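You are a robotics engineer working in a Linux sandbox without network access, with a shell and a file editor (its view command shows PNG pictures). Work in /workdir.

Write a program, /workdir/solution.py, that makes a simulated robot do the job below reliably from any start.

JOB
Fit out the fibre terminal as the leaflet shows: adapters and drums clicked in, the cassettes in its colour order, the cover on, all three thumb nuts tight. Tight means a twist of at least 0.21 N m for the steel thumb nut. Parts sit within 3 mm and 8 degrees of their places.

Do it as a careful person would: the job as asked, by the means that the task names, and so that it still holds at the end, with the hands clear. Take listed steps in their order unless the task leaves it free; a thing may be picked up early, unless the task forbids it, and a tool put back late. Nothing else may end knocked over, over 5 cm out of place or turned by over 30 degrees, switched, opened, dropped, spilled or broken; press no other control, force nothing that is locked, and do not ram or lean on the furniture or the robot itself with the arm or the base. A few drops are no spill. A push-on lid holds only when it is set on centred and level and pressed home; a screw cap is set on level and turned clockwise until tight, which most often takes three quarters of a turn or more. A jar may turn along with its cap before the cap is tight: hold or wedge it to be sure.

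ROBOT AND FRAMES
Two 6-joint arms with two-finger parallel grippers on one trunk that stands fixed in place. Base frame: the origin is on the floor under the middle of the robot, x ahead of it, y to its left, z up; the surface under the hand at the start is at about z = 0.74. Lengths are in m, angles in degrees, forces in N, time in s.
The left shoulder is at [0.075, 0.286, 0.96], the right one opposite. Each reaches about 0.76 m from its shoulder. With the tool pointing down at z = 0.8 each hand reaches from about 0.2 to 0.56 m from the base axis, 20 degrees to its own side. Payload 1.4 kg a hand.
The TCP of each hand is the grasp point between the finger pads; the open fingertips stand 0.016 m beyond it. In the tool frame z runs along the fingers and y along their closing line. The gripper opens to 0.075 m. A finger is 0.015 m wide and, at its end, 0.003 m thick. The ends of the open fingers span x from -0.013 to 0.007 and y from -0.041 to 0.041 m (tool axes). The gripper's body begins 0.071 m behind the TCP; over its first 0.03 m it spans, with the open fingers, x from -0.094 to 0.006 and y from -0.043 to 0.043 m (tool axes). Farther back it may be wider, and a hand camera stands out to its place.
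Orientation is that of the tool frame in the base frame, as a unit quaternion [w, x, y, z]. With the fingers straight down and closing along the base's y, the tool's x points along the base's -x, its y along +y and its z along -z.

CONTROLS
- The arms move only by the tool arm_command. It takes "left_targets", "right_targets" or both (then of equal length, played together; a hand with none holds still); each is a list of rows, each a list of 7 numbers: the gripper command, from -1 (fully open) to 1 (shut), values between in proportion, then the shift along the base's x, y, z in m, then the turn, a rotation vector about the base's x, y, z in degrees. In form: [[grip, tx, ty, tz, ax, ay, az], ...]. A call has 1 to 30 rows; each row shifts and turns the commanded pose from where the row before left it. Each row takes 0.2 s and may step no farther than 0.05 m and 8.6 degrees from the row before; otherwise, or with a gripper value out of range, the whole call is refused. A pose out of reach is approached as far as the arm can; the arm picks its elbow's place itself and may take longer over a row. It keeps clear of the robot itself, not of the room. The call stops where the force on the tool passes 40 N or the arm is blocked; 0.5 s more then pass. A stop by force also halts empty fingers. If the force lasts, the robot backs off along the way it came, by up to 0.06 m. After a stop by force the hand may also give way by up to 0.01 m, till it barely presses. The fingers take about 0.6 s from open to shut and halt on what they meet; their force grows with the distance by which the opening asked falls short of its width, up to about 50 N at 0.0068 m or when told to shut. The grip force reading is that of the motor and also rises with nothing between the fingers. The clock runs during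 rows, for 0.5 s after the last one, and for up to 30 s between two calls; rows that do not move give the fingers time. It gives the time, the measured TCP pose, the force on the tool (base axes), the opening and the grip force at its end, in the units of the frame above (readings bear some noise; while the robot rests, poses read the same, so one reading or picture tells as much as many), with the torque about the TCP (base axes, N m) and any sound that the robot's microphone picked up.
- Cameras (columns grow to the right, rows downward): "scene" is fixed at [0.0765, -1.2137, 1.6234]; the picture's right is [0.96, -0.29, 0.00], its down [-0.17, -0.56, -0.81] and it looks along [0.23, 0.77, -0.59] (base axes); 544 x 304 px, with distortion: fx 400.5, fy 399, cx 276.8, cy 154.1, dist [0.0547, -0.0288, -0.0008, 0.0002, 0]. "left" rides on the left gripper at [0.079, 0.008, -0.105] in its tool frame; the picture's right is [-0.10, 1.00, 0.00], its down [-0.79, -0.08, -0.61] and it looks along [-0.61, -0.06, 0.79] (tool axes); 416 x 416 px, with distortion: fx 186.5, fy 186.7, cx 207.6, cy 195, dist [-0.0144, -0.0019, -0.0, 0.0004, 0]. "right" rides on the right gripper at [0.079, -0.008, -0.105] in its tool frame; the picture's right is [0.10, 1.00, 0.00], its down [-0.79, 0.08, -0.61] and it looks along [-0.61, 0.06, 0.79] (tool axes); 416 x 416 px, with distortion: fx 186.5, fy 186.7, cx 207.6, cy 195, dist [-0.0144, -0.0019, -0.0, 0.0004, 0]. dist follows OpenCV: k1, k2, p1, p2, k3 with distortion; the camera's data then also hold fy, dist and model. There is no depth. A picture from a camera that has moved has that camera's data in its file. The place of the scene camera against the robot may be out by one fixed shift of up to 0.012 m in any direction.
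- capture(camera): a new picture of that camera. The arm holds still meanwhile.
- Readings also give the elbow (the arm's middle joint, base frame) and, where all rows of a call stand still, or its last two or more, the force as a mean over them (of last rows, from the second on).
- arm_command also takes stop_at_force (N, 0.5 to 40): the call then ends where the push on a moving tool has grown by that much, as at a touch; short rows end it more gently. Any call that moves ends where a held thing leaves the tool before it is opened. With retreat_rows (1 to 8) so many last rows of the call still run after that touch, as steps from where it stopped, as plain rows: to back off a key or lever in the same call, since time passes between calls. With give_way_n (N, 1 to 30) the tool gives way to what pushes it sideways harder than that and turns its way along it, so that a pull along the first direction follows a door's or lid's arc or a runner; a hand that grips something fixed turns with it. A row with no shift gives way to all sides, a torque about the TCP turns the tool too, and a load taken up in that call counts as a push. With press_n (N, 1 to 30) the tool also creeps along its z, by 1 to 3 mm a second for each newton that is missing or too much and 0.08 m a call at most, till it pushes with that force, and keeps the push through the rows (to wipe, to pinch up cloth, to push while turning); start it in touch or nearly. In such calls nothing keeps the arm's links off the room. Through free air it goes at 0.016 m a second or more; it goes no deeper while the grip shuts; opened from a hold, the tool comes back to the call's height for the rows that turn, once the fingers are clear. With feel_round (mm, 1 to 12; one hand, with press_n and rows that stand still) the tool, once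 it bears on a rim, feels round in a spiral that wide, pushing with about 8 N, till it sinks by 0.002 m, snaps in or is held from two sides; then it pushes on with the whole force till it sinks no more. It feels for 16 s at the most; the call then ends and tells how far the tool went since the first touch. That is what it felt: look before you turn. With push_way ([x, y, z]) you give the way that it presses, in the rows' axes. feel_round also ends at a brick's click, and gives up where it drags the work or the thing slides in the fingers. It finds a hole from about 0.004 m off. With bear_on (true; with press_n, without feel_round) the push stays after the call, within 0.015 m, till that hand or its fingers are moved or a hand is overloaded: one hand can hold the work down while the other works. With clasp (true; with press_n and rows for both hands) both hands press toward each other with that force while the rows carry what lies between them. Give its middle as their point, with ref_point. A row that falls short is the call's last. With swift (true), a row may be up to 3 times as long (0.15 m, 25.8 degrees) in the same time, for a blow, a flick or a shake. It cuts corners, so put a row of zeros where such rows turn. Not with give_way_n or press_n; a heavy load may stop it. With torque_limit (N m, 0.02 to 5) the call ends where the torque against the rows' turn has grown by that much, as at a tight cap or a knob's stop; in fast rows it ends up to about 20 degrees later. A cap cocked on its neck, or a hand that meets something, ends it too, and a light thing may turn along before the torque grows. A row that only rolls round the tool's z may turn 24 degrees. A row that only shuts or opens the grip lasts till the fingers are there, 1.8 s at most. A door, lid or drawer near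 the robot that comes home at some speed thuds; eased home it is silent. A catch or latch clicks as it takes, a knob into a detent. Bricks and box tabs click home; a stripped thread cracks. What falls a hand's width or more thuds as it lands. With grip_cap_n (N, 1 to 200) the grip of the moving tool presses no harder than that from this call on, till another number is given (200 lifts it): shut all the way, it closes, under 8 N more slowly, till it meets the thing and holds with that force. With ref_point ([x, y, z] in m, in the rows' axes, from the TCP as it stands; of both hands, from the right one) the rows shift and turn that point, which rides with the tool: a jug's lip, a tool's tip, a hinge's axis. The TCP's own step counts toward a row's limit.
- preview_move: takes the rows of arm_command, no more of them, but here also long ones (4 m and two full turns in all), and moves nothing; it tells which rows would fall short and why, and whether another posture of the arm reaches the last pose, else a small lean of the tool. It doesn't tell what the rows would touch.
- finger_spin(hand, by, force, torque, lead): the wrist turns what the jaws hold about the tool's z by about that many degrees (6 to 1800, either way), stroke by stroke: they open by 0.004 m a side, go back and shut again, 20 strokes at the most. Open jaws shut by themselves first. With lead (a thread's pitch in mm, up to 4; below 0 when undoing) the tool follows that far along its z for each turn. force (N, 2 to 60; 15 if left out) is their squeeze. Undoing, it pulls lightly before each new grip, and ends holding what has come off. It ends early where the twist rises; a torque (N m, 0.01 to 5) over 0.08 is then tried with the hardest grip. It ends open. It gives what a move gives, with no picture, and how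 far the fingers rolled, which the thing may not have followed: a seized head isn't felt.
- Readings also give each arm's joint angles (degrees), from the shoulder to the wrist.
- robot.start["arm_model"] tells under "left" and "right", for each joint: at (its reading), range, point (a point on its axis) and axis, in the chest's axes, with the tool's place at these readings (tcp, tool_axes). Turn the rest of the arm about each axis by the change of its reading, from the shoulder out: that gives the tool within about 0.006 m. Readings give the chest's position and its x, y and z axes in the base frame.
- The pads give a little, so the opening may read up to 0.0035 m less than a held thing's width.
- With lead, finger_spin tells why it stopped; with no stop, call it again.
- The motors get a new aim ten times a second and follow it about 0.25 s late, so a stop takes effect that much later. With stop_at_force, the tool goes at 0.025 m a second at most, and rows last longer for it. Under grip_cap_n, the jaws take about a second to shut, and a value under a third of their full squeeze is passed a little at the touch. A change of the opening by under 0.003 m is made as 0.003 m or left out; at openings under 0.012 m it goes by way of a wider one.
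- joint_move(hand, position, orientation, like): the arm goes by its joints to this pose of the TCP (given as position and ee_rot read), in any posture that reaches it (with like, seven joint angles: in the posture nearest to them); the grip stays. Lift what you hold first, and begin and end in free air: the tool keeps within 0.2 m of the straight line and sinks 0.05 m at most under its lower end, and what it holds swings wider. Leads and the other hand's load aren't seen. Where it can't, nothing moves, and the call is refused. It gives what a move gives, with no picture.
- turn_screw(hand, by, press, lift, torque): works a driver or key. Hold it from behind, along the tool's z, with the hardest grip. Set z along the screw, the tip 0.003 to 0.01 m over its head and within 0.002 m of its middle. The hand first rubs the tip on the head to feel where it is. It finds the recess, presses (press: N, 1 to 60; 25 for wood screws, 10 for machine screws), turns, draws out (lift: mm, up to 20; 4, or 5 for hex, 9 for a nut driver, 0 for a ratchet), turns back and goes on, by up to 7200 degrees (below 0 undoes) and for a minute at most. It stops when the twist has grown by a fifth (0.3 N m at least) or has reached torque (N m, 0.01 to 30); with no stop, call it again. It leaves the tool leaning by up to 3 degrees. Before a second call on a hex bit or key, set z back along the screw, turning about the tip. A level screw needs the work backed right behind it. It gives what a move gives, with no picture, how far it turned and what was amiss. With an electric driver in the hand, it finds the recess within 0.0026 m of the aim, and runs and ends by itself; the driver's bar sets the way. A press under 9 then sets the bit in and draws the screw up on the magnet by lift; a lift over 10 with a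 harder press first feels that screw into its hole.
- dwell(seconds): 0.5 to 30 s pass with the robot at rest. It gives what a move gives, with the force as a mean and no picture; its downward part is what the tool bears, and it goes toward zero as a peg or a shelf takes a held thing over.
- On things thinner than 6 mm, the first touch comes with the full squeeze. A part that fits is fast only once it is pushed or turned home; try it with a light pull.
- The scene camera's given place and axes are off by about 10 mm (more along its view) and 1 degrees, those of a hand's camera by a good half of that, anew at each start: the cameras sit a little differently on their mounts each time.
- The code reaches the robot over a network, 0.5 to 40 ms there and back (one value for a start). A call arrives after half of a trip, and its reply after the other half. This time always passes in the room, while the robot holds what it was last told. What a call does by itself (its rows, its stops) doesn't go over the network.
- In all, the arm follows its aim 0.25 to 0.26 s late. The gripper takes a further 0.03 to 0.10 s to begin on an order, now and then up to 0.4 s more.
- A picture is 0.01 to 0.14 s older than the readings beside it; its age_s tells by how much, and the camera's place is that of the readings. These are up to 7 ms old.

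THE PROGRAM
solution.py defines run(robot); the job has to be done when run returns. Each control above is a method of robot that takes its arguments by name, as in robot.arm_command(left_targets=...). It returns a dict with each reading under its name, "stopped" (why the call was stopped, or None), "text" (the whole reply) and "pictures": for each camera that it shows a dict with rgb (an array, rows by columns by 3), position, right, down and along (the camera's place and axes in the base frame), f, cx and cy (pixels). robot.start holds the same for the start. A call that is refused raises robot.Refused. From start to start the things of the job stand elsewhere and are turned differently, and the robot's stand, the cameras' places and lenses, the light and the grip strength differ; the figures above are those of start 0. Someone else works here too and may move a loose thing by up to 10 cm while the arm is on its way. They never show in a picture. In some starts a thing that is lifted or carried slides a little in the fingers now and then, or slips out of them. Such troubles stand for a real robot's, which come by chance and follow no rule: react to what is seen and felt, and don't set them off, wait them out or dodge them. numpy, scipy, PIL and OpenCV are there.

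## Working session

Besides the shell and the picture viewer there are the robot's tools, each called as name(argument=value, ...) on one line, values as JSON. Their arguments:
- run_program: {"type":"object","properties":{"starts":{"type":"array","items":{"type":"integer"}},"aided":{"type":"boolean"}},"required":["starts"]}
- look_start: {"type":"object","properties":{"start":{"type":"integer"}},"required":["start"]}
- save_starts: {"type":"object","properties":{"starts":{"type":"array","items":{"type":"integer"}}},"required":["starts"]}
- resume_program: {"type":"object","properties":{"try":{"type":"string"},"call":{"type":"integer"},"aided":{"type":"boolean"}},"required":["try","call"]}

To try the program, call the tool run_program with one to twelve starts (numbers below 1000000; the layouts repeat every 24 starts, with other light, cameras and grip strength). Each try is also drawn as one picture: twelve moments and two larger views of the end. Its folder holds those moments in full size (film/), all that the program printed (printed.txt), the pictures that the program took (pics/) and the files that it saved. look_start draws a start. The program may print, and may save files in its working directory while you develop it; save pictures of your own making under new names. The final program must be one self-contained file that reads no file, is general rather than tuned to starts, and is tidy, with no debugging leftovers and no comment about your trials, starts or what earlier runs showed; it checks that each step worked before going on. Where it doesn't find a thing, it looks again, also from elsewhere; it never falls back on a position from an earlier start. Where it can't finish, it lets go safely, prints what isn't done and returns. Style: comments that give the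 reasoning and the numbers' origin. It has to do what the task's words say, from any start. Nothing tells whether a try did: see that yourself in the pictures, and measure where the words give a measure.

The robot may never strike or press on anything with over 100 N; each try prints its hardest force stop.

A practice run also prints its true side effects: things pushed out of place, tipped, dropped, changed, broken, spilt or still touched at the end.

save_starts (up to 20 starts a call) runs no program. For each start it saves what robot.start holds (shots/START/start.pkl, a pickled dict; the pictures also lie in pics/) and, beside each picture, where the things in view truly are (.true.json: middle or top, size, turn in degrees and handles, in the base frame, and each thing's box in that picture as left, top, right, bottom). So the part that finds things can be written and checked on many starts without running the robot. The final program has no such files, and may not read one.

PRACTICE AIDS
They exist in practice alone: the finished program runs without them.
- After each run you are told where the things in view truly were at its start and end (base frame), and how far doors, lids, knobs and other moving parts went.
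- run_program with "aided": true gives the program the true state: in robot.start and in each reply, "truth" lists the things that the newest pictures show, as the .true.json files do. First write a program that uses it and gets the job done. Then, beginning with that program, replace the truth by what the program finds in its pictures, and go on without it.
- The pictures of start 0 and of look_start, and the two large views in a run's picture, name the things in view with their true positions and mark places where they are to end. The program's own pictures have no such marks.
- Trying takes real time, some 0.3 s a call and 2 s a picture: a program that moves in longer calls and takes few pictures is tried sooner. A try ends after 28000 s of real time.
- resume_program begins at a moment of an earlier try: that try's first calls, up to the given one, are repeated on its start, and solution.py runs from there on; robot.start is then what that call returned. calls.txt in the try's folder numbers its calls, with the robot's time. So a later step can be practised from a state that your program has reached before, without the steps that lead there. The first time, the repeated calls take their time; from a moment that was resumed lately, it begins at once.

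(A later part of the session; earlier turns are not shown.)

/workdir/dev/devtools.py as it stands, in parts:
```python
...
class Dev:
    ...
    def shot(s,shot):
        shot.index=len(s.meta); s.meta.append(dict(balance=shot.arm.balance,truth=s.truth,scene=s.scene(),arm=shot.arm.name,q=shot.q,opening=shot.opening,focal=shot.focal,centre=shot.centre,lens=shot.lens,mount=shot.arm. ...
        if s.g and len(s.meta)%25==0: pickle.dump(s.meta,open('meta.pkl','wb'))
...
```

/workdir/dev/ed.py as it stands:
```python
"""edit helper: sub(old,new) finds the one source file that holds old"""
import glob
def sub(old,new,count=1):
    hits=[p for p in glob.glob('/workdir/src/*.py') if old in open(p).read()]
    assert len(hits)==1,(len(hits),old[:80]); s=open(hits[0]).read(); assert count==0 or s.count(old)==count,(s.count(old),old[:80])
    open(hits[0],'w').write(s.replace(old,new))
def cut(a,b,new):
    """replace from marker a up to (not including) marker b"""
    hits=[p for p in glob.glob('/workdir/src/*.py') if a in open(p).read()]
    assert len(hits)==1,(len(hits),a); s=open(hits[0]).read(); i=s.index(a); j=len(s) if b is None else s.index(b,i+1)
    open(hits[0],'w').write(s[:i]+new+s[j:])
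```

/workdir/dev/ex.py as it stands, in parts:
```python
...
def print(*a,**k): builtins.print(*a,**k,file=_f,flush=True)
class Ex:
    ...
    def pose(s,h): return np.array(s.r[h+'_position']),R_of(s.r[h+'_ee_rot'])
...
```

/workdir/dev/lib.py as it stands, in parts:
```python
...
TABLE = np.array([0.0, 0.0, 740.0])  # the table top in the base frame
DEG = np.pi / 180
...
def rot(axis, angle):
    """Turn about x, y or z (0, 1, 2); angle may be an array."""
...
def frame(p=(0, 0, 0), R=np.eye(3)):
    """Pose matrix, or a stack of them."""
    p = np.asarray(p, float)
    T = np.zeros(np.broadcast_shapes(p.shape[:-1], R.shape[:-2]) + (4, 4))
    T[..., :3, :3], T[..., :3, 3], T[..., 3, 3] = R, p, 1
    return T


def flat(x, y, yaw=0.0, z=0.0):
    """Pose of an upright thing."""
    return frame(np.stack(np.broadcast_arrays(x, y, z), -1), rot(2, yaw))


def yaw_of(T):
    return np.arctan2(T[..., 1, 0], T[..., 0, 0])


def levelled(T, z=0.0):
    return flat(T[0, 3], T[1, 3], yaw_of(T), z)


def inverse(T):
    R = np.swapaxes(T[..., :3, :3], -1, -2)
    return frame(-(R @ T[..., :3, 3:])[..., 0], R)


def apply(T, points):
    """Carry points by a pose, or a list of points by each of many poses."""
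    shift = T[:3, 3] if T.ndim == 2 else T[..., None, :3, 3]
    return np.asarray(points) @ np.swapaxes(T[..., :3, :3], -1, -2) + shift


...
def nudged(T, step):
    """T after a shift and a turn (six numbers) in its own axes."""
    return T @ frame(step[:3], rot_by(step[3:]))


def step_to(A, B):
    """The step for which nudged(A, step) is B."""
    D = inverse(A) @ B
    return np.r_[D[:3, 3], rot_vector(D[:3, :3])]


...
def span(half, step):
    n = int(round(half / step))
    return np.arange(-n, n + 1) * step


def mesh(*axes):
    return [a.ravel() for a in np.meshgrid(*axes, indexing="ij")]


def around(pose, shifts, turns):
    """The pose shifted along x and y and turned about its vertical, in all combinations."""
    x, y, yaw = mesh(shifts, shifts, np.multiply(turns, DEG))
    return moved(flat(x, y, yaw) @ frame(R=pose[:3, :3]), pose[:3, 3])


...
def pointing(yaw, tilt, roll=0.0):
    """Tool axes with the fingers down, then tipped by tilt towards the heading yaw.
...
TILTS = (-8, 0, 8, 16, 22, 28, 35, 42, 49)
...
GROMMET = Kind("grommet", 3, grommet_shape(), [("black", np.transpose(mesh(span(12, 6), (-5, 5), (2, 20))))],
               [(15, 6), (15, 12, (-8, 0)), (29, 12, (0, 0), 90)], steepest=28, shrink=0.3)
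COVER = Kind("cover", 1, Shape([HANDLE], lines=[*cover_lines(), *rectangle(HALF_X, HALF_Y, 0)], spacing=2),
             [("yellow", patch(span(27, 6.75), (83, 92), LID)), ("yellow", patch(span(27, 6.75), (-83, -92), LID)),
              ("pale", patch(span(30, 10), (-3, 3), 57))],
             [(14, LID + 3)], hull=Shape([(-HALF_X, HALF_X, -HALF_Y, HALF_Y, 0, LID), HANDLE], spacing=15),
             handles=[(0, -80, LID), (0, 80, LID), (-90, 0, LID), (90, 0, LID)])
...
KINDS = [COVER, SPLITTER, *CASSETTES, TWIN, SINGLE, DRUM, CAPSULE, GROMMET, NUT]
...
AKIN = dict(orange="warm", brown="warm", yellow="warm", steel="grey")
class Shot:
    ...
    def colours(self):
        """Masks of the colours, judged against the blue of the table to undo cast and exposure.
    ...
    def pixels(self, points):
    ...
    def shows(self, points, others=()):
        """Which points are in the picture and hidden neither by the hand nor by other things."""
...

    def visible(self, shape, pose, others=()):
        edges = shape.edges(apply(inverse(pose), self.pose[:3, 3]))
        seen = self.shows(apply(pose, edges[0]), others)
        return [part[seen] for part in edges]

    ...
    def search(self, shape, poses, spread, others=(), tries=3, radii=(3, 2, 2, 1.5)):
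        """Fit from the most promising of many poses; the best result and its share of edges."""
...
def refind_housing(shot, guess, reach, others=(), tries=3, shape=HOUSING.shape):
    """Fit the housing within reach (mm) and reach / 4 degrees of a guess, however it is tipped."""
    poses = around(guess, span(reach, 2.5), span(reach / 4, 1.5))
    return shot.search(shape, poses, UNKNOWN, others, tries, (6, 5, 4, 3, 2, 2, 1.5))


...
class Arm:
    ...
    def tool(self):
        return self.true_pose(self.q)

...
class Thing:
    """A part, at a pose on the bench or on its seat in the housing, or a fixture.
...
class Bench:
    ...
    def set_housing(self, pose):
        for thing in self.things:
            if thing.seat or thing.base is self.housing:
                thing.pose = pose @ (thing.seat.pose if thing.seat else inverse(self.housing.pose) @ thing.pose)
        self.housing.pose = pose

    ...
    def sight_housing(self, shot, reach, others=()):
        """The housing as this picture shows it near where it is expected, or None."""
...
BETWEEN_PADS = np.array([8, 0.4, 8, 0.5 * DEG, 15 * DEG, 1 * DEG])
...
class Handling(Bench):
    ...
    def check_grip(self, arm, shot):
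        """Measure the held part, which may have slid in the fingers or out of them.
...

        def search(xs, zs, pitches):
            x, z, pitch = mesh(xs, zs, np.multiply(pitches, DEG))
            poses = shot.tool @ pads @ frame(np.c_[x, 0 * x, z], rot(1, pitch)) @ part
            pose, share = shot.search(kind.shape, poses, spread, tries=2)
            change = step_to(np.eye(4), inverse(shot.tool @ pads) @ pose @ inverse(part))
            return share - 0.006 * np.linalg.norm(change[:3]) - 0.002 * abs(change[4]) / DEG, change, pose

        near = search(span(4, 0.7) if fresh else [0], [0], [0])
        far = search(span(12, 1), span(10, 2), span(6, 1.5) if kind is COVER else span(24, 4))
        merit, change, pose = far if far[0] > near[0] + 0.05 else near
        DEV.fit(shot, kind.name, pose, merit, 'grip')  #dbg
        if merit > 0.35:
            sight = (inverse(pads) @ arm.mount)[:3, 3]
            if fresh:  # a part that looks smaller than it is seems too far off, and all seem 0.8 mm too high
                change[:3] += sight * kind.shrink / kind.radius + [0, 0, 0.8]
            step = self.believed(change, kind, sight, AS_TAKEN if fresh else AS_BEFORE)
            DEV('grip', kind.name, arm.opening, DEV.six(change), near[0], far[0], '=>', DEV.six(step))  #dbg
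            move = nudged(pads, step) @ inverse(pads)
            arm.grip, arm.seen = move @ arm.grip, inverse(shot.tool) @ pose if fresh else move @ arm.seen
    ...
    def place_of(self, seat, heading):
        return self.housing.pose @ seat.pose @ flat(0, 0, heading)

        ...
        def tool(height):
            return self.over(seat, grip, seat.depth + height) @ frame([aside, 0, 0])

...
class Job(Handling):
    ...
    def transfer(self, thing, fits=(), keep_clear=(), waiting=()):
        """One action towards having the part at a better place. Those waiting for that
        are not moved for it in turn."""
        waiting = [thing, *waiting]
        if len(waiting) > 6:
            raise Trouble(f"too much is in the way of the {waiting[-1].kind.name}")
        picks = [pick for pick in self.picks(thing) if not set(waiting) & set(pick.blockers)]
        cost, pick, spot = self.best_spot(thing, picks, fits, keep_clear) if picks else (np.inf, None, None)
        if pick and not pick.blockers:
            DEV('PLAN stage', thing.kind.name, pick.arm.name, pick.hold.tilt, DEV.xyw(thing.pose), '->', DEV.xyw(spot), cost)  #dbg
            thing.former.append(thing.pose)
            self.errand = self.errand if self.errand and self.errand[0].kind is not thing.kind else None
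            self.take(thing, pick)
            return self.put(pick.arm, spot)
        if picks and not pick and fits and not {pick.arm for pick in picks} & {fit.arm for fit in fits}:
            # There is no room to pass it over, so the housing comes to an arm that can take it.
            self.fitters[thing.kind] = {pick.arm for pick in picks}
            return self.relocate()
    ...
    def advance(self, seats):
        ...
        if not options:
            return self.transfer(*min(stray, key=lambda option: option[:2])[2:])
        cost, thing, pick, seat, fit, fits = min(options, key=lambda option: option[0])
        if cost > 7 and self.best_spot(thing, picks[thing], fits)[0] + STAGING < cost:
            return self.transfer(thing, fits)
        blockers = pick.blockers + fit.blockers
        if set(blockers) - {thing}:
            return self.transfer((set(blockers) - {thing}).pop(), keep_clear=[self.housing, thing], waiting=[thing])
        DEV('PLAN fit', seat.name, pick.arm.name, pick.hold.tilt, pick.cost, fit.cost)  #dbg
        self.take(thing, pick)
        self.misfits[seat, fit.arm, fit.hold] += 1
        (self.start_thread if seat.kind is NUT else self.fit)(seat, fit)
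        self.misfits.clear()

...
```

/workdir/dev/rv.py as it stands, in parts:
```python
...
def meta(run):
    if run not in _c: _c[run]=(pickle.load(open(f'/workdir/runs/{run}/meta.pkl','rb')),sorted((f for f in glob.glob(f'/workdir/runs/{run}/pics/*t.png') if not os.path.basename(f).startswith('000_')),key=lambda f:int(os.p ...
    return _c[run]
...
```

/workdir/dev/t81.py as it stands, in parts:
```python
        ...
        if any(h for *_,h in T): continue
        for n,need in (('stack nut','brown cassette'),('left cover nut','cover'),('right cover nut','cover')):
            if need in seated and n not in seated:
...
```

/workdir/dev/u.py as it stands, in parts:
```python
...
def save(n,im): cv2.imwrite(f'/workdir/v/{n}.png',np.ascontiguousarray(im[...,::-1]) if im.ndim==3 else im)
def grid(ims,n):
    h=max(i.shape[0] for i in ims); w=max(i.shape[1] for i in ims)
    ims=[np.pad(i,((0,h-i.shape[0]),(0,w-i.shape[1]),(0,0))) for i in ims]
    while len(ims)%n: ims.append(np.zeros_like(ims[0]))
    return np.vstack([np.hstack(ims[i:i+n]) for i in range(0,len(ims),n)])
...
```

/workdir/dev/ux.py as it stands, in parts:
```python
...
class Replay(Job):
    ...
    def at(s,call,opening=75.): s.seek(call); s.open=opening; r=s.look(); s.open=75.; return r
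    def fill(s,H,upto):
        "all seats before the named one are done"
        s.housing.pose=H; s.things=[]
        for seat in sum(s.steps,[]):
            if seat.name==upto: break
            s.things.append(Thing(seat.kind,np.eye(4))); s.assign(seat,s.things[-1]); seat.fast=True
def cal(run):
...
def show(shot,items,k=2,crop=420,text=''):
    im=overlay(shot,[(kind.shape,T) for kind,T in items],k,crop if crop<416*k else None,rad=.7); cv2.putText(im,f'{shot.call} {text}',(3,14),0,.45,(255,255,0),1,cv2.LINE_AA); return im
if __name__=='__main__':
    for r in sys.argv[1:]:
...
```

View /workdir/v/a.png

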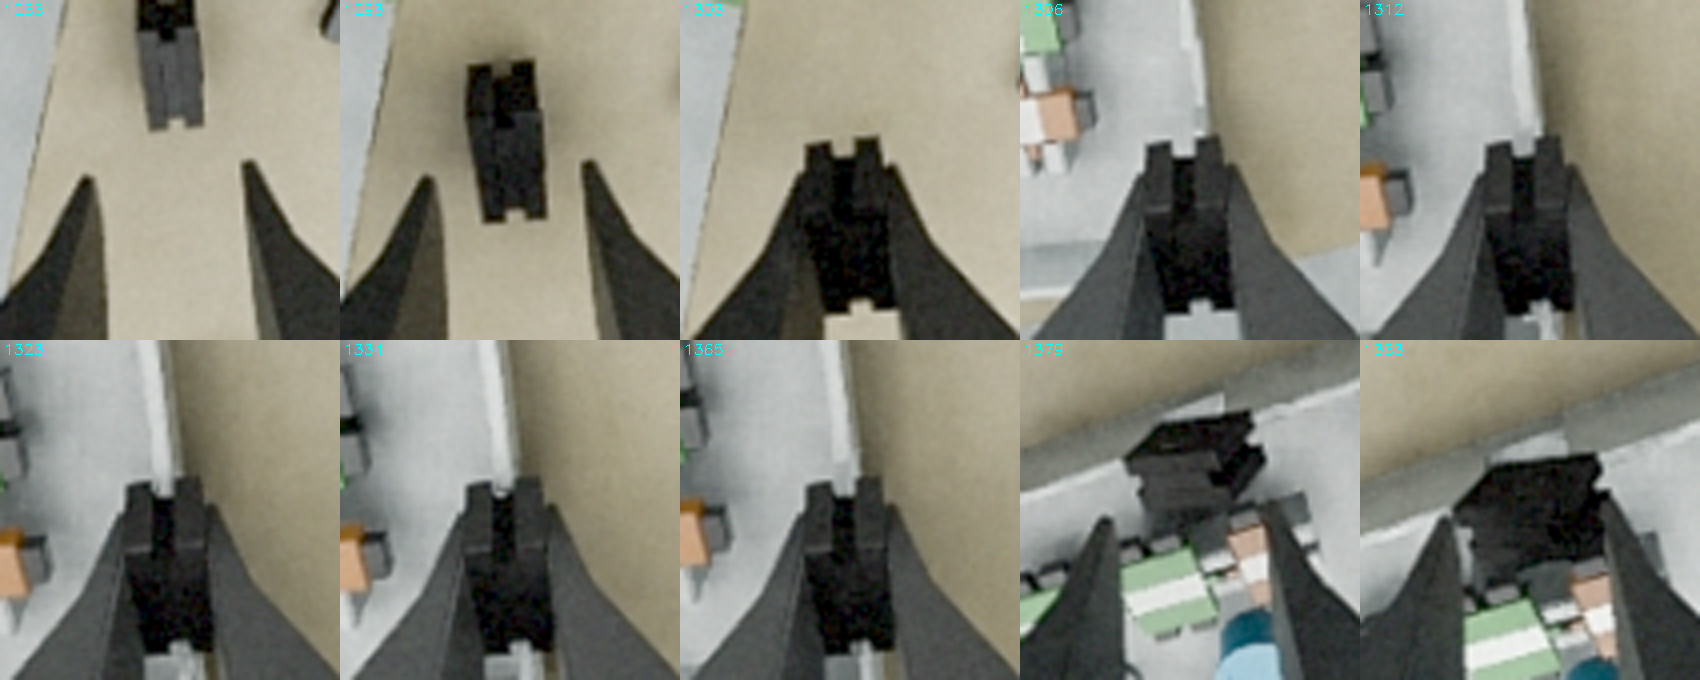

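```bash
cd /workdir/dev; export OMP_NUM_THREADS=1; cat > /tmp/g1.py <<'E'
from ux import *
import sys,time,io
def painted(shot,kind,pose,others=()):
    P,N,C=kind.skin; W=apply(pose,P); front=((shot.pose[:3,3]-W)*(N@pose[:3,:3].T)).sum(1)>0; front&=shot.shows(W,others)
    u,v=np.rint(shot.pixels(W[front])).astype(int).T
    return round(float(np.mean([shot.colours[AKIN.get(c,c)][b,a] for c,a,b in zip(C[front],u,v)])),2) if front.any() else None,int(front.sum())
def replay(run,H,seatname,calls,tilt=None):
    j=cal(run); DEV.f=io.StringIO()
    j.fill(H,seatname); seat=next(s for s in sum(j.steps,[]) if s.name==seatname)
    s=j.at(calls[1],14.); H=max((refind_housing(s,g,25) for g in around(H,(-30,0,30),(-6,6))),key=lambda r:r[1]); print('H',DEV.xyw(H[0]),H[1]); j.fill(levelled(H[0]),seatname)
    s=j.at(calls[0],14.); arm=s.arm
    tl=np.degrees(np.arcsin(s.tool[2,0]))*-1 if tilt is None else tilt; hold=min(GROMMET.holds[:len(TILTS)],key=lambda h:abs(h.pose[2,0]-s.tool[2,0])); print('tilt',hold.tilt)
    t=Thing(GROMMET,np.eye(4)); t.held=True; j.things.append(t); arm.thing,arm.hold,arm.seen,arm.grip=t,hold,None,inverse(hold.pose)
    ims=[]
    for c in calls:
        s=j.at(c,14.); DEV.f=io.StringIO(); ok=j.check_grip(arm,s)
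        if c!=calls[0]:
            p=j.sight_housing(s,15,[(GROMMET.shape,arm.load)])
            if p is not None: j.set_housing(p)
        off=min((step_to(j.place_of(seat,h),arm.load) for h in (0,np.pi)),key=lambda o:abs(o[5]))
        print(c,ok,'off',DEV.six(off),'slide',DEV.six(step_to(hold.pose@inverse(hold.pose),hold.pose@arm.grip))[[0,2,4]],painted(s,GROMMET,s.tool@arm.seen if arm.seen is not None else arm.load),'|',*[l.split('] ',1)[1] for l in DEV.f.getvalue().splitlines() if ' grip' in l])
        ims.append(show(s,[(GROMMET,arm.load)],4,300))
    return ims
if __name__=='__main__':
    ims=replay('035_start417',flat(490,-120,23*DEG),'grommet 3',(1335,1338,1344,1354,1362,1366,1372,1375,1381,1385,1390,1394))
    ims+=replay('035_start415',flat(490,330,-90*DEG),'grommet 1',(1303,1306,1312,1323,1334,1344,1355,1365))
    save('a',grid(ims,6))
E
PYTHONPATH=.:$PYTHONPATH python /tmp/g1.py
```

```text
H [480 -72  25  -1   0] 0.6719883889695211
tilt 22
1335 True off [-264.3 -111.5   21.5    0.    -0.4  -25.5] slide [-0.6 -1.4 -1.2] (0.94, 336) | grip grommet 14.0 [-0.5 -0.3 -1.8 -0.1 -7.4  0.6] 0.5 0.45 => [-0.9 -0.2 -1.4 -0.  -1.2  0. ]
1338 True off [ 0.6 -0.5 76.6  0.3 -0.2 -1.2] slide [-0.5 -1.8 -1.5] (0.89, 338) | grip grommet 14.0 [ 1.1 -0.1 -1.6 -0.1 -3.   0. ] 0.48 0.45 => [-0.  -0.  -0.4 -0.  -0.3  0. ]
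1344 True off [ 0.1 -0.6 27.7  0.2 -0.3 -1. ] slide [-0.4 -2.  -1.8] (0.95, 338) | grip grommet 14.0 [ 0.7 -0.  -1.  -0.  -3.   0.1] 0.59 0.45 => [-0.  -0.  -0.2 -0.  -0.3  0. ]
1354 True off [ 0.5  2.  26.8 -0.2  0.5 -0.7] slide [-0.3 -2.1 -2. ] (0.97, 338) | grip grommet 14.0 [ 0.2 -0.  -0.2 -0.  -1.8  0. ] 0.55 0.54 => [ 0.  -0.  -0.1 -0.  -0.2  0. ]
1362 True off [-6.5  0.3 -2.8  0.   7.2 -1. ] slide [ -3.8 -17.5   4. ] (0.72, 381) | grip grommet 14.0 [ -1.3  -0.3 -15.8  -0.1   6.4  -0.2] 0.49 0.66 => [ -1.6  -0.1 -15.5  -0.    6.   -0. ]
1366 True off [-2.5  0.9 25.  -0.3  1.5 -0.7] slide [ -3.7 -17.8   3.9] (0.58, 383) | grip grommet 14.0 [ 2.  -0.1 -1.8 -0.2 -0.8 -0.2] 0.6 0.57 => [ 0.1 -0.  -0.3 -0.  -0.1 -0. ]
1372 True off [-25.8   0.6  -3.6   0.5  22.4  -1. ] slide [-17.  -29.5  23.3] (0.19, 406) | grip grommet 14.0 [ -2.1  -0.1 -14.7  -0.3  20.5   0.1] 0.46 0.58 => [ -2.3  -0.1 -14.4  -0.   19.4   0. ]
1375 True off [13.6  0.  20.1 -0.1 -8.6 -0.9] slide [ -5.7 -41.7  14.5] (0.24, 405) | grip grommet 14.0 [  4.7   0.2 -10.7   0.2  -9.3   0.1] 0.49 0.38 => [  4.1   0.1 -10.3   0.   -8.8   0. ]
1381 True off [-26.2   0.8   3.9   0.9  15.8  -0.7] slide [-17.8 -35.9  26.9] (0.0, 400) | grip grommet 14.0 [ 0.1  0.1  3.5 -0.  13.1  0.3] 0.55 0.63 => [ 0.1  0.   3.4 -0.  12.4  0. ]
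1385 True off [-30.1  -0.1   3.    1.4  18.3  -1.1] slide [-30.9 -52.9  31.2] (0.0, 406) | grip grommet 14.0 [ -9.3   0.6 -18.5   0.6   4.5   0.1] 0.44 0.58 => [ -9.2   0.3 -18.4   0.    4.3   0. ]
1390 True off [-15.4   1.8   5.3   0.    2.5  -0.6] slide [-25.5 -60.6  26.2] (0.1, 406) | grip grommet 14.0 [-0.8 -0.4 -5.3 -0.7 -5.3  1.3] 0.56 0.51 => [-0.8 -0.2 -5.3 -0.  -5.1  0. ]
1394 True off [-15.3  -0.4  12.6   0.1   9.8  -0.7] slide [-49.1 -77.4  31.4] (0.06, 402) | grip grommet 14.0 [-17.3   0.3 -19.2   0.4   5.6  -0.3] 0.39 0.44 => [-16.7   0.2 -19.4   0.    5.3  -0. ]
H [ 507  374 -101   -3    1] 0.6718938480096501
tilt 8
1303 True off [508.4  74.8  25.2  -0.5   1.2  32.7] slide [2.5 4.1 0.4] (0.98, 362) | grip grommet 14.0 [ 1.1 -0.2  6.4 -0.3  2.9  0.8] 0.63 0.71 => [ 2.6 -0.2  4.1 -0.   0.4  0. ]
1306 True off [ 7.   0.9 71.6 -1.1 15.4 -0.7] slide [2.6 4.  0.2] (0.99, 362) | grip grommet 14.0 [ 1.5 -0.1 -1.6 -0.  -2.6  0.2] 0.9 0.91 => [ 0.1 -0.  -0.1 -0.  -0.3  0. ]
1312 True off [ 2.  -0.1 24.9 -0.6 14.8  0.1] slide [ 2.7  4.  -0.1] (1.0, 362) | grip grommet 14.0 [ 1.  -0.1 -1.1  0.  -2.2  0.2] 0.88 0.9 => [ 0.1 -0.  -0.1  0.  -0.2  0. ]
1323 True off [-1.  -0.  17.6 -0.9 13.9 -0.5] slide [ 2.8  3.9 -0.3] (1.0, 362) | grip grommet 14.0 [ 1.1 -0.2 -1.1  0.  -1.9  0.2] 0.82 0.85 => [ 0.1 -0.  -0.   0.  -0.2  0. ]
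1334 True off [-1.2  0.4 21.  -0.4 13.8 -0.4] slide [ 2.9  3.9 -0.5] (0.98, 361) | grip grommet 14.0 [ 1.1 -0.1 -1.1 -0.  -1.7  0.1] 0.88 0.89 => [ 0.1 -0.  -0.1 -0.  -0.2  0. ]
1344 True off [ 0.7  0.  25.5  0.2 12.8 -0.5] slide [ 3.   3.9 -0.7] (1.0, 361) | grip grommet 14.0 [ 1.  -0.  -0.9  0.1 -1.7 -0.1] 0.85 0.85 => [ 0.1  0.  -0.   0.  -0.2 -0. ]
1355 True off [-0.9  0.3 19.  -0.4 13.5 -0.2] slide [ 3.1  3.8 -0.9] (1.0, 361) | grip grommet 14.0 [ 0.9 -0.1 -1.  -0.  -1.4  0.1] 0.88 0.88 => [ 0.  -0.  -0.1 -0.  -0.2  0. ]
1365 True off [ 3.2  0.4 25.  -0.1 12.2 -0.5] slide [ 3.2  3.7 -1. ] (0.99, 361) | grip grommet 14.0 [ 0.9 -0.  -1.   0.  -1.4  0. ] 0.85 0.84 => [ 0.   0.  -0.1  0.  -0.2  0. ]
```

```bash
cd /workdir/dev; export OMP_NUM_THREADS=1; cat > /tmp/g3.py <<'E'
from ux import *
import io
j=cal('035_start415'); DEV.f=io.StringIO(); j.fill(flat(507,374,-101*DEG),'grommet 1')
hold=GROMMET.holds[2]; ims=[]
for c in (1303,1306,1312,1323,1344):
    s=j.at(c,14.); arm=s.arm
    pads=frame([0,0,8],pointing(0,hold.tilt*DEG).T); part=inverse(pads)@inverse(hold.pose)
    sp=BETWEEN_PADS.copy(); sp[4]=.2*DEG
    spread=[step_to(part,nudged(np.eye(4),st)@part) for st in np.diag(sp)]
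    row=[]
    for p in range(-28,29,4):
        x,z,pitch=mesh(span(12,1),span(10,1),[p*DEG]); poses=s.tool@pads@frame(np.c_[x,0*x,z],rot(1,pitch))@part
        pose,share=s.search(GROMMET.shape,poses,spread,tries=3); ch=step_to(np.eye(4),inverse(s.tool@pads)@pose@inverse(part))
        row.append(f'{p}:{share:.2f}({ch[0]:.0f},{ch[2]:.0f})')
        if c in(1303,1312) and p in(-16,0,16): ims.append(show(s,[(GROMMET,pose)],6,520,str(p)))
    print(c,*row)
save('a',grid(ims,3))
E
PYTHONPATH=.:$PYTHONPATH python /tmp/g3.py
```

```text
1303 -28:0.69(-0,1) -24:0.69(-3,7) -20:0.77(-1,5) -16:0.81(1,4) -12:0.81(3,2) -8:0.80(3,3) -4:0.82(-0,6) 0:0.80(4,2) 4:0.73(0,6) 8:0.68(3,4) 12:0.64(2,6) 16:0.62(2,6) 20:0.55(1,8) 24:0.49(-1,10) 28:0.46(-2,10)
1306 -28:0.74(-0,1) -24:0.75(0,2) -20:0.82(-1,5) -16:0.82(1,4) -12:0.85(1,4) -8:0.86(-2,10) -4:0.86(0,5) 0:0.92(0,6) 4:0.89(-0,7) 8:0.82(-1,8) 12:0.84(-1,8) 16:0.80(2,6) 20:0.74(1,8) 24:0.72(-1,10) 28:0.61(2,5)
1312 -28:0.72(-6,9) -24:0.71(-4,7) -20:0.79(-1,5) -16:0.81(-1,7) -12:0.82(1,5) -8:0.83(2,4) -4:0.81(0,7) 0:0.50(-4,-8) 4:0.80(3,4) 8:0.77(3,5) 12:0.77(2,6) 16:0.78(2,6) 20:0.70(0,8) 24:0.65(-2,11) 28:0.55(-9,-14)
1323 -28:0.65(-6,10) -24:0.64(-4,7) -20:0.68(-1,5) -16:0.72(0,4) -12:0.75(1,5) -8:0.53(-4,-5) -4:0.51(-11,-9) 0:0.50(-5,-7) 4:0.74(3,4) 8:0.68(-2,3) 12:0.60(-5,-12) 16:0.66(-1,2) 20:0.58(-2,3) 24:0.56(-8,-13) 28:0.55(-9,-14)
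1344 -28:0.69(-0,1) -24:0.74(-3,7) -20:0.77(-1,5) -16:0.77(-0,5) -12:0.82(-0,6) -8:0.63(-2,-8) -4:0.61(-3,-8) 0:0.62(-3,-9) 4:0.78(3,4) 8:0.61(-4,-12) 12:0.76(2,6) 16:0.73(2,7) 20:0.66(-6,-14) 24:0.66(-7,-15) 28:0.63(-8,-16)
```

View /workdir/v/a.png

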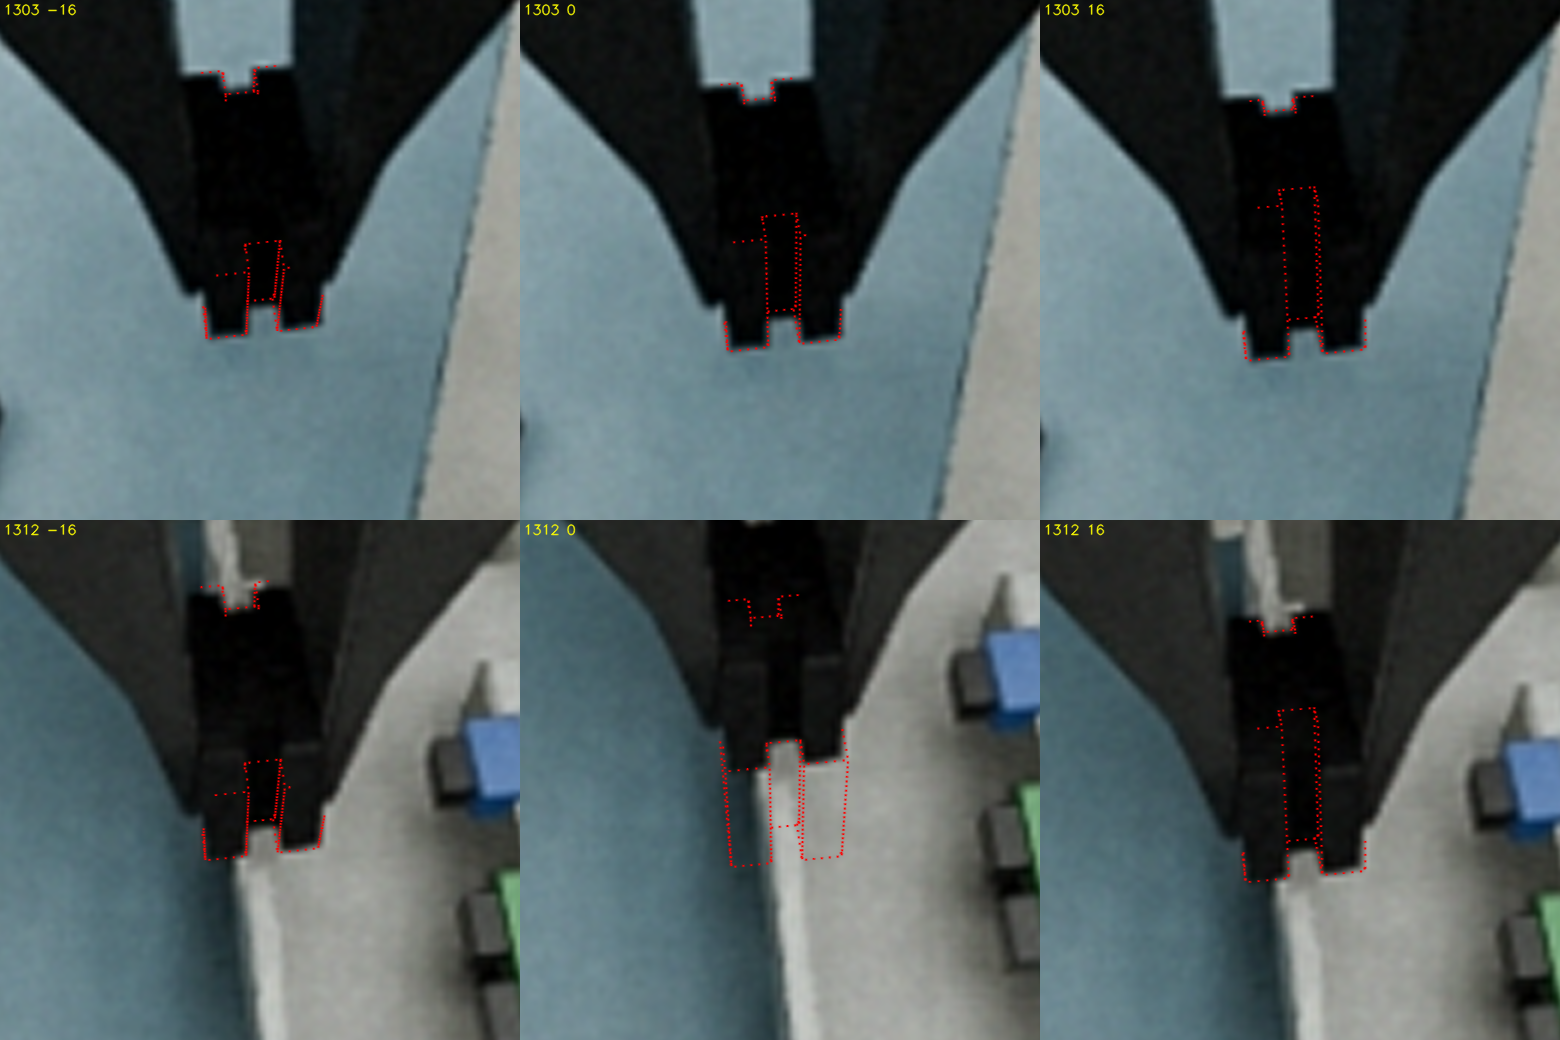

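```bash
cd /workdir; ls runs | sed 's/_start.*//' | uniq -c | tail -8; ls runs/032_start390 | head; ls runs/032_start390/* | head -20; grep -n "def shot" -A14 dev/*.py | head -40; ls dev/*.py | tr '\n' ' '; grep -ln "check_grip" dev/*.py /tmp/*.py
```

```text
      5 028
      1 029
     12 030
      3 031
     12 032
      1 033
     12 034
     12 035
calls.log
calls.txt
film
film.png
log.txt
meta.pkl
pics
printed.txt
solution.py
runs/032_start390/calls.log
runs/032_start390/calls.txt
runs/032_start390/film.png
runs/032_start390/log.txt
runs/032_start390/meta.pkl
runs/032_start390/printed.txt
runs/032_start390/solution.py

runs/032_start390/film:
00_0s.png
01_51s.png
02_108s.png
03_175s.png
04_242s.png
05_386s.png
06_543s.png
07_829s.png
08_976s.png
09_1144s.png
10_1414s.png
dev/devtools.py:10:    def shot(s,shot):
dev/devtools.py-11-        shot.index=len(s.meta); s.meta.append(dict(balance=shot.arm.balance,truth=s.truth,scene=s.scene(),arm=shot.arm.name,q=shot.q,opening=shot.opening,focal=shot.focal,centre=shot.centre,lens=shot.lens,mount=shot.arm.mount,offsets=shot.arm.offsets,fits=[],time=s.clock,clutter=None,table=shot.arm.table_colour))
dev/devtools.py-12-        if s.g and len(s.meta)%25==0: pickle.dump(s.meta,open('meta.pkl','wb'))
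dev/devtools.py-13-    def scene(s):
dev/devtools.py-14-        j=getattr(s,'J',None); return j and dict(H=j.housing.pose,things=[(t.kind.name,t.pose,t.seat and t.seat.name,t.held) for t in j.things],fixtures=[(t.kind.name,t.pose) for t in j.fixtures],table=j.table)
dev/devtools.py-15-    def fit(s,shot,name,pose,share,tag=''):
dev/devtools.py-16-        if hasattr(shot,'index') and s.meta: s.meta[shot.index]['fits'].append((name,np.linalg.inv(shot.pose)@pose,share,tag)); s.meta[shot.index].update(mount=shot.arm.mount,offsets=shot.arm.offsets,table=shot.arm.table_colour)
dev/devtools.py-17-    def six(s,v): return np.r_[v[:3],np.degrees(v[3:])]
dev/devtools.py-18-    def xyw(s,T): return np.array([T[0,3],T[1,3],np.degrees(np.arctan2(T[1,0],T[0,0])),T[2,3],np.degrees(np.arccos(min(1,T[2,2])))]).round().astype(int)
dev/devtools.py-19-    def stock(s,kind,score,pose,sure): s('stock',kind.name,score,sure,s.xyw(pose))
dev/devtools.py-20-    def rest(s,kind,rated): pass
dev/devtools.py-21-    def crash(s): s('CRASH',traceback.format_exc())
dev/devtools.py-22-    def job(s,job): s.J=job; s.hook(job)
dev/devtools.py-23-    def height(s,job,shot,seat):
dev/devtools.py-24-        import lib; S=job.place_of(seat,0); P,sh=shot.search(lib.NUT.shape,lib.raised(S,lib.span(5,1)[:,None]+4),lib.SEATED); s.fit(shot,lib.NUT.name,P,sh,'nut'); s('height',s.six(lib.step_to(S,P))[2],sh)
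--
dev/rv.py:16:def shot(run,i):
dev/rv.py-17-    M,F=meta(run); m=M[i]; pass
dev/rv.py-18-    s=Shot(dict(rgb=cv2.imread(F[i])[...,::-1],f=m['focal'][0],fy=m['focal'][1],cx=m['centre'][0],cy=m['centre'][1],dist=m['lens']),FA(m))
dev/rv.py-19-    if 'balance' not in m: s.arm.balance=balance(run,m['arm'])
dev/rv.py-20-    s.arm.table_colour=m.get("table",np.log(TABLE_COLOUR)); s.fits=[(n,s.pose@T,sh,tag) for n,T,sh,tag in m['fits']]; s.run,s.i=run,i; return s
dev/rv.py-21-def view(s,k=3,crop=420,raw=0,only=None):
dev/rv.py-22-    fits=[f for f in s.fits if f[0] in KINDS and (only is None or only in f[0])]; fits.sort(key=lambda f:f[0] in('housing','closed'))
dev/rv.py-23-    im=overlay(s,[(KINDS[n].shape,T) for n,T,*_ in fits],k,crop if crop<416*k else None,rad=0 if raw else .7)
dev/rv.py-24-    cv2.putText(im,f'{s.i} '+' '.join(f'{f[3]}:{f[2]:.2f}' for f in fits[:3]),(3,14),0,.45,(255,255,0),1,cv2.LINE_AA); return im
dev/rv.py-25-if __name__=='__main__':
dev/rv.py-26-    o=dict(a.split('=') for a in sys.argv if '=' in a); o={k:int(v) for k,v in o.items()}; n=o.pop('n',4); ims=[]
dev/rv.py-27-    for a in sys.argv[1:]:
dev/rv.py-28-        if '_' in a: run=a
dev/rv.py-29-        elif '=' not in a: ims.append(view(shot(run,int(a)),**o))
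dev/rv.py-30-    save('a',grid(ims,n))
--
dev/t12.py:7:def shots007(st):
dev/t12.py-8-    rb=R0(st); arms={h:Arm(rb,h) for h in SHOULDERS}; L=pickle.load(open(f'../runs/007_start{st}/log.pkl','rb')); out={h:[] for h in arms}
dev/t12.py-9-    for l in L:
dev/t12.py-10-        if l['cam']=='scene' or l['tag']=='other': continue
dev/t12.py-11-        a=arms[l['cam']]; a.read(l['r']); s=Shot(l['pic'],a); s.tag=l['tag']; s.truth=l['truth']; out[a.name].append(s)
dev/t12.py-12-    return arms,out
dev/t12.py-13-if __name__=='__main__':
dev/t12.py-14-  for st in sorted({k[0] for k in MO}):
dev/ba.py dev/ba2.py dev/cm.py dev/cs.py dev/devtools.py dev/e1.py dev/e2.py dev/e3.py dev/e4.py dev/e5.py dev/e6.py dev/e7.py dev/e8.py dev/e9.py dev/ed.py dev/ex.py dev/geo.py dev/gs.py dev/gs2.py dev/k2.py dev/kin.py dev/lib.py dev/lib_c.py dev/lint.py dev/ls.py dev/mk.py dev/mock.py dev/mv.py dev/pv.py dev/rv.py dev/sc.py dev/st.py dev/st2.py dev/st3.py dev/sv.py dev/t1.py dev/t10.py dev/t11.py dev/t12.py dev/t13.py dev/t14.py dev/t15.py dev/t16.py dev/t17.py dev/t18.py dev/t19.py dev/t2.py dev/t20.py dev/t21.py dev/t22.py dev/t23.py dev/t24.py dev/t25.py dev/t26.py dev/t27.py dev/t28.py dev/t29.py dev/t29b.py dev/t3.py dev/t30.py dev/t31.py dev/t32.py dev/t33.py dev/t34.py dev/t35.py dev/t36.py dev/t37.py dev/t38.py dev/t39.py dev/t4.py dev/t40.py dev/t41.py dev/t42.py dev/t43.py dev/t44.py dev/t45.py dev/t46.py dev/t47.py dev/t48.py dev/t49.py dev/t5.py dev/t50.py dev/t51.py dev/t52.py dev/t53.py dev/t6.py dev/t60.py dev/t61.py dev/t62.py dev/t63.py dev/t64.py dev/t65.py dev/t66.py dev/t67.py dev/t7.py dev/t70.py dev/t71.py dev/t72.py dev/t73.py dev/t74.py dev/t75.py dev/t76.py dev/t77.py dev/t78.py dev/t79.py dev/t8.py dev/t80.py dev/t81.py dev/t9.py dev/ts.py dev/u.py dev/ux.py dev/x1.py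 dev/x10.py dev/x2.py dev/x3.py dev/x4.py dev/x5.py dev/x6.py dev/x7.py dev/x8.py dev/x9.py dev/zoom.py dev/lib.py
dev/lib_c.py
/tmp/final_before_wrap.py
/tmp/g1.py
```

```bash
cd /workdir; sed -n 1,16p dev/rv.py; sed -n 1,10p dev/devtools.py; grep -n "def truly" -A16 dev/devtools.py; grep -E "grip |PLAN (fit|stage)|took|truly|TRULY" runs/032_start390/log.txt | grep -B2 -A6 "took grommet" | head -50; cat runs/03[02]_start*/log.txt | grep -E "\] grip " | awk '{print $0}' | python -c "
import sys,re,numpy as np,collections
D=collections.defaultdict(list)
for l in sys.stdin:
    m=re.search(r'grip ([a-z ]+?) [\d.]+ \[(.*?)\] (\S+) (\S+) => \[(.*?)\]',l)
    if m: D[m[1]].append(np.r_[np.array(m[2].split(),float),float(m[3]),float(m[4]),np.array(m[5].split(),float)])
for k,v in D.items():
    v=np.array(v); far=v[:,7]>v[:,6]+.05; big=(abs(v[:,12])>4)
    print(k,len(v),'near med',np.median(v[:,6]).round(2),'far used',far.sum(),'pitch believed>4:',v[big][:,[8,10,12,6,7]].round(1).tolist())
"
```

```text
"""run viewer: python rv.py 010_start8 18 19 ... [k=3] [crop=420] [raw=1]"""
from lib import *; from u import *; from ba2 import overlay
import sys,glob
KINDS={k.name:k for k in [HOUSING,STRIP,Kind('closed',1,assembly(*sum(leaflet_steps()[:-1],[])))]+KINDS}
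class FA:
    def __init__(s,m): s.name=m['arm']; s.shoulder=SHOULDERS[s.name]; s.q=m['q']; s.opening=m['opening']; s.mount=m['mount']; s.offsets=m['offsets']; s.balance=m.get('balance',np.ones(3))
    def true_pose(s,q): return forward(s.shoulder,q+s.offsets)[0]
_c={}
def meta(run):
    if run not in _c: _c[run]=(pickle.load(open(f'/workdir/runs/{run}/meta.pkl','rb')),sorted((f for f in glob.glob(f'/workdir/runs/{run}/pics/*t.png') if not os.path.basename(f).startswith('000_')),key=lambda f:int(os.path.basename(f).split('_')[0])))
    return _c[run]
@functools.cache
def balance(run,name):
    import json; d='/workdir/runs/'+run; j=json.load(open(f'{d}/pics/000_{name}.json')); m=next(m for m in meta(run)[0] if m['arm']==name); s=Shot(dict(j,rgb=cv2.imread(f'{d}/pics/000_{name}.png')[...,::-1]),FA(m))
    s.pose=frame(np.multiply(j['position'],1e3)-TABLE,np.transpose([j[k] for k in('right','down','along')])); s.tool=s.pose@inverse(s.arm.mount); return s.white_balance()
def shot(run,i):
import os, pickle, time, traceback, numpy as np, builtins
np.set_printoptions(precision=1,suppress=True,linewidth=190)
class Dev:
    def __init__(s):
        live='/runs/' in os.getcwd() or os.path.exists('.link')
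        s.f=open('log.txt','w') if live else None; s.g=open('calls.log','w') if live else None
        s.meta=[]; s.t0=time.time(); s.truth=None; s.clock=0; s.n=0; s.hook=lambda job: None; s.nut=lambda *a: None; s.saved=0
    def __call__(s,*a):
        builtins.print(f'[{s.clock:.0f}s c{s.n} p{len(s.meta)-1}]',*[round(float(x),2) if isinstance(x,(float,np.floating)) else x for x in a],file=s.f,flush=True)
    def shot(s,shot):
25:    def truly(s,job,arm):
26-        "estimated and true place of the held part's middle in the housing's axes, turned to the hand's heading"
27-        import lib
28-        if not s.truth: return
29-        L=s.truth if isinstance(s.truth,list) else s.truth.get('things',[]); k=arm.thing.kind
30-        H=next((t for t in L if 'housing' in t['name']),None); key={'blue adapter':'single','green adapter':'twin'}.get(k.name,k.name.split()[0] if 'cass' in k.name else k.name.split()[-1])
31-        mid=lib.apply(arm.load,[0,0,k.height/2]); C=[t for t in L if key in t['name'] and ('cass' in t['name'])==('cass' in k.name)]
32-        if not H or not C: return
33-        t=min(C,key=lambda t:np.linalg.norm(np.multiply(t['centre'],1e3)-lib.TABLE-mid)); c=np.multiply(t['centre'],1e3)-lib.TABLE
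34-        if np.linalg.norm(c-mid)>40: return
35-        w=lib.yaw_of(job.housing.pose); w=w+lib.wrapped(np.radians(H['yaw'])-w,np.pi); Ht=lib.flat(H['centre'][0]*1e3,H['centre'][1]*1e3,w)
36-        e=lib.apply(lib.inverse(job.housing.pose),mid)-lib.apply(lib.inverse(Ht),c); h=lib.yaw_of(lib.inverse(job.housing.pose)@arm.tool)
37-        s('truly',k.name,e@lib.rot(2,h),'tilt',t['tilt'],'est',np.degrees(np.arccos(min(1,(lib.inverse(job.housing.pose)@arm.load)[2,2]))))
38-    def watch(s,robot):
39-        class W:
40-            start=robot.start; Refused=robot.Refused
41-            def __getattr__(w,k):
green adapter 446 near med 0.92 far used 4 pitch believed>4: [[-6.1, 0.5, -18.9, 0.6, 0.7], [12.9, 1.0, 24.9, 0.4, 0.6]]
blue adapter 120 near med 0.89 far used 1 pitch believed>4: [[1.3, 1.2, 12.7, 0.7, 0.7], [0.2, -2.6, -18.4, 0.7, 0.8], [0.6, 2.0, 11.1, 0.8, 0.8], [-0.9, -1.7, -13.2, 0.8, 0.9]]
thumb nut 421 near med 0.93 far used 17 pitch believed>4: [[-2.3, 2.1, 12.8, 0.4, 0.6]]
splitter 130 near med 0.9 far used 3 pitch believed>4: [[1.9, 3.8, 5.9, 0.7, 0.8]]
blue cassette 100 near med 0.74 far used 6 pitch believed>4: []
orange cassette 113 near med 0.75 far used 7 pitch believed>4: [[-10.4, -6.0, 25.8, 0.7, 0.8], [12.0, -3.4, 7.9, 0.8, 0.9]]
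brown cassette 112 near med 0.74 far used 11 pitch believed>4: [[-4.8, -10.2, 10.0, 0.4, 0.8], [-6.8, -9.0, 11.3, 0.6, 0.8]]
green cassette 124 near med 0.75 far used 6 pitch believed>4: []
capsule 97 near med 0.88 far used 1 pitch believed>4: []
drum 206 near med 0.8 far used 3 pitch believed>4: []
grommet 288 near med 0.8 far used 10 pitch believed>4: [[0.6, 2.1, 8.4, 0.8, 0.8], [-0.1, 0.5, 10.4, 0.9, 0.9], [4.5, -2.6, 4.6, 0.7, 0.6], [-0.0, 1.8, 23.2, 0.7, 0.9], [-0.0, 1.8, 9.8, 0.4, 0.4]]
cover 96 near med 0.79 far used 1 pitch believed>4: []
```

```bash
cd /workdir/dev; export OMP_NUM_THREADS=1; cp lib.py lib_v2.py; cat > /tmp/e.py <<'E'
from ed import *
sub('''    def visible(self, shape, pose, others=()):''','''    def painted(self, kind, pose):
        """The share of a part's surface in view that shows the colours of its coat."""
        points, normals, colours = kind.skin
        points = apply(pose, points)
        front = (((self.pose[:3, 3] - points) * (normals @ pose[:3, :3].T)).sum(1) > 0) & self.shows(points)
        pixels = np.rint(self.pixels(points[front])).astype(int)
        hits = [self.colours[AKIN.get(colour, colour)][v, u] for colour, (u, v) in zip(colours[front], pixels)]
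        return sum(hits) / (len(hits) + 1)

    def visible(self, shape, pose, others=()):''')
sub('''        near = search(span(4, 0.7) if fresh else [0], [0], [0])
        far = search(span(12, 1), span(10, 2), span(6, 1.5) if kind is COVER else span(24, 4))
        merit, change, pose = far if far[0] > near[0] + 0.05 else near
''','''        # A slide, and then a pitch, has to explain the picture clearly better. Edges in the
        # background may fit as well as the part's own, but they do not have its colours.
        merit, change, pose = search(span(4, 0.7) if fresh else [0], [0], [0])
        near = merit,  #dbg
        for pitches in ([0], span(6, 1.5) if kind is COVER else span(24, 4)):
            far = search(span(12, 1), span(10, 2), pitches)
            if far[0] > merit + 0.05 + max(shot.painted(kind, pose) - shot.painted(kind, far[2]), 0):
                merit, change, pose = far
''')
E
PYTHONPATH=.:$PYTHONPATH python /tmp/e.py; ../build
cat > hg.py <<'E'
"held-part regression: python hg.py MODULE kindword out"
import sys,importlib,re,io,glob,os,pickle
L=importlib.import_module(sys.argv[1]); sys.modules['lib']=L
from rv import *; import rv
KEY={'blue adapter':'single','green adapter':'twin'}
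class J(Handling):
    def __init__(s): s.things=[]
out=[]
for d in sorted(glob.glob('/workdir/runs/03[02]_start*')):
    run=os.path.basename(d); M,F=meta(run); plan=None; seqs=[]
    for l in open(d+'/log.txt'):
        m=re.match(r'\[\S+ c\d+ p(\d+)\] (.*)',l)
        if not m: continue
        p,t=int(m[1]),m[2]
        if t.startswith(('PLAN fit','PLAN stage')): plan=float(re.search(r'(?:left|right) (-?\d+) ',t.split(' ',2)[2].replace('left drum','').replace('right drum','').replace('left cover','').replace('right cover',''))[1])
        if t.startswith('took'):
            m=re.match(r'took (.*) error \S+ (\S+) \[(.*)\]',t); seqs.append((m[1],plan,np.array(m[3].split(),float)*[1,1,1,DEG,DEG,DEG],[]))
        if t.startswith('grip ') and seqs and p<len(M) and p not in seqs[-1][3]: seqs[-1][3].append(p)
    for name,tilt,step,ps in seqs:
        if not re.search(sys.argv[2],name) or not ps: continue
        kind=rv.KINDS[name]; s=shot(run,ps[0]); f=[f for f in s.fits if f[3]=='grip']
        holds=[h for h in kind.holds if h.tilt==tilt and abs(h.width-s.opening)<6]
        if not holds or not f: continue
        hold=min(holds,key=lambda h:np.linalg.norm((s.tool@inverse(h.pose)-f[0][1])[:3,3]))
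        class A: pass
        a=A(); a.thing=Thing(kind,np.eye(4)); a.hold=hold; a.seen=None; a.grip=nudged(inverse(hold.pose),step); j=J()
        for i,p in enumerate(ps):
            s=shot(run,p); m=M[p]; a.opening=s.opening; a.mount=m['mount']; A.load=property(lambda a:s.tool@a.grip)
            j.things=[Thing(rv.KINDS[n],P) for n,P,seat,held in m['scene']['things'] if not held]; DEV.f=io.StringIO()
            try: ok=j.check_grip(a,s)
            except Exception as e: break
            T=m['truth']; T=T if isinstance(T,list) else (T or {}).get('things',[]); key=KEY.get(name,name.split()[0] if 'cass' in name else name.split()[-1])
            mid=apply(a.load,[0,0,kind.height/2]); C=[t for t in T if key in t['name'] and ('cass' in t['name'])==('cass' in name)]
            if not C: continue
            t=min(C,key=lambda t:np.linalg.norm(np.multiply(t['centre'],1e3)-TABLE-mid)); e=mid-(np.multiply(t['centre'],1e3)-TABLE)
            tl=lambda P:np.degrees(np.arccos(min(1,P[2,2])))
            f=[f for f in s.fits if f[3]=='grip']
            out.append((run,p,name,i,hold.tilt,ok,t['tilt'],tl(a.load),e@rot(2,yaw_of(s.tool)),a.grip.copy(),DEV.f.getvalue().strip().split('] ',1)[-1]))
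pickle.dump(out,open(sys.argv[3],'wb')); print(len(out))
E
(time PYTHONPATH=.:$PYTHONPATH python hg.py lib_v2 'grommet' /tmp/old.pkl) 2>&1 | tail -8 & PYTHONPATH=.:$PYTHONPATH python hg.py lib 'grommet' /tmp/new.pkl; wait
```

```text
  File "/workdir/dev/rv.py", line 18, in shot
    s=Shot(dict(rgb=cv2.imread(F[i])[...,::-1],f=m['focal'][0],fy=m['focal'][1],cx=m['centre'][0],cy=m['centre'][1],dist=m['lens']),FA(m))
                               ~^^^
IndexError: list index out of range

real	0m1.682s
user	0m1.554s
sys	0m0.066s
Traceback (most recent call last):
  File "/workdir/dev/hg.py", line 21, in <module>
    kind=rv.KINDS[name]; s=shot(run,ps[0]); f=[f for f in s.fits if f[3]=='grip']
                           ~~~~^^^^^^^^^^^
  File "/workdir/dev/rv.py", line 18, in shot
    s=Shot(dict(rgb=cv2.imread(F[i])[...,::-1],f=m['focal'][0],fy=m['focal'][1],cx=m['centre'][0],cy=m['centre'][1],dist=m['lens']),FA(m))
                               ~^^^
IndexError: list index out of range
```

```bash
cd /workdir/dev; export OMP_NUM_THREADS=1; for d in ../runs/03[02]_start*; do echo -n "$(basename $d):$(ls $d/pics | grep -c png) "; done; echo; sed -i "s/if t.startswith('grip ') and seqs and p<len(M)/if t.startswith('grip ') and seqs and p<min(len(M),len(F))/" hg.py
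(time PYTHONPATH=.:$PYTHONPATH python hg.py lib_v2 'grommet' /tmp/old.pkl) 2>&1 | tail -8 & PYTHONPATH=.:$PYTHONPATH python hg.py lib 'grommet' /tmp/new.pkl; wait
```

```text
030_start362:0 030_start363:0 030_start364:0 030_start366:0 030_start369:0 030_start370:0 030_start372:0 030_start374:0 030_start378:0 030_start379:0 030_start380:0 030_start383:0 032_start384:252 032_start385:288 032_start386:282 032_start387:340 032_start388:285 032_start389:256 032_start390:206 032_start391:344 032_start392:236 032_start393:303 032_start394:258 032_start395:257 
149

real	0m17.711s
user	0m16.156s
sys	0m1.299s
149
ls: cannot access '../runs/030_start362/pics': No such file or directory
ls: cannot access '../runs/030_start363/pics': No such file or directory
ls: cannot access '../runs/030_start364/pics': No such file or directory
ls: cannot access '../runs/030_start366/pics': No such file or directory
ls: cannot access '../runs/030_start369/pics': No such file or directory
ls: cannot access '../runs/030_start370/pics': No such file or directory
ls: cannot access '../runs/030_start372/pics': No such file or directory
ls: cannot access '../runs/030_start374/pics': No such file or directory
ls: cannot access '../runs/030_start378/pics': No such file or directory
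ls: cannot access '../runs/030_start379/pics': No such file or directory
ls: cannot access '../runs/030_start380/pics': No such file or directory
ls: cannot access '../runs/030_start383/pics': No such file or directory
```

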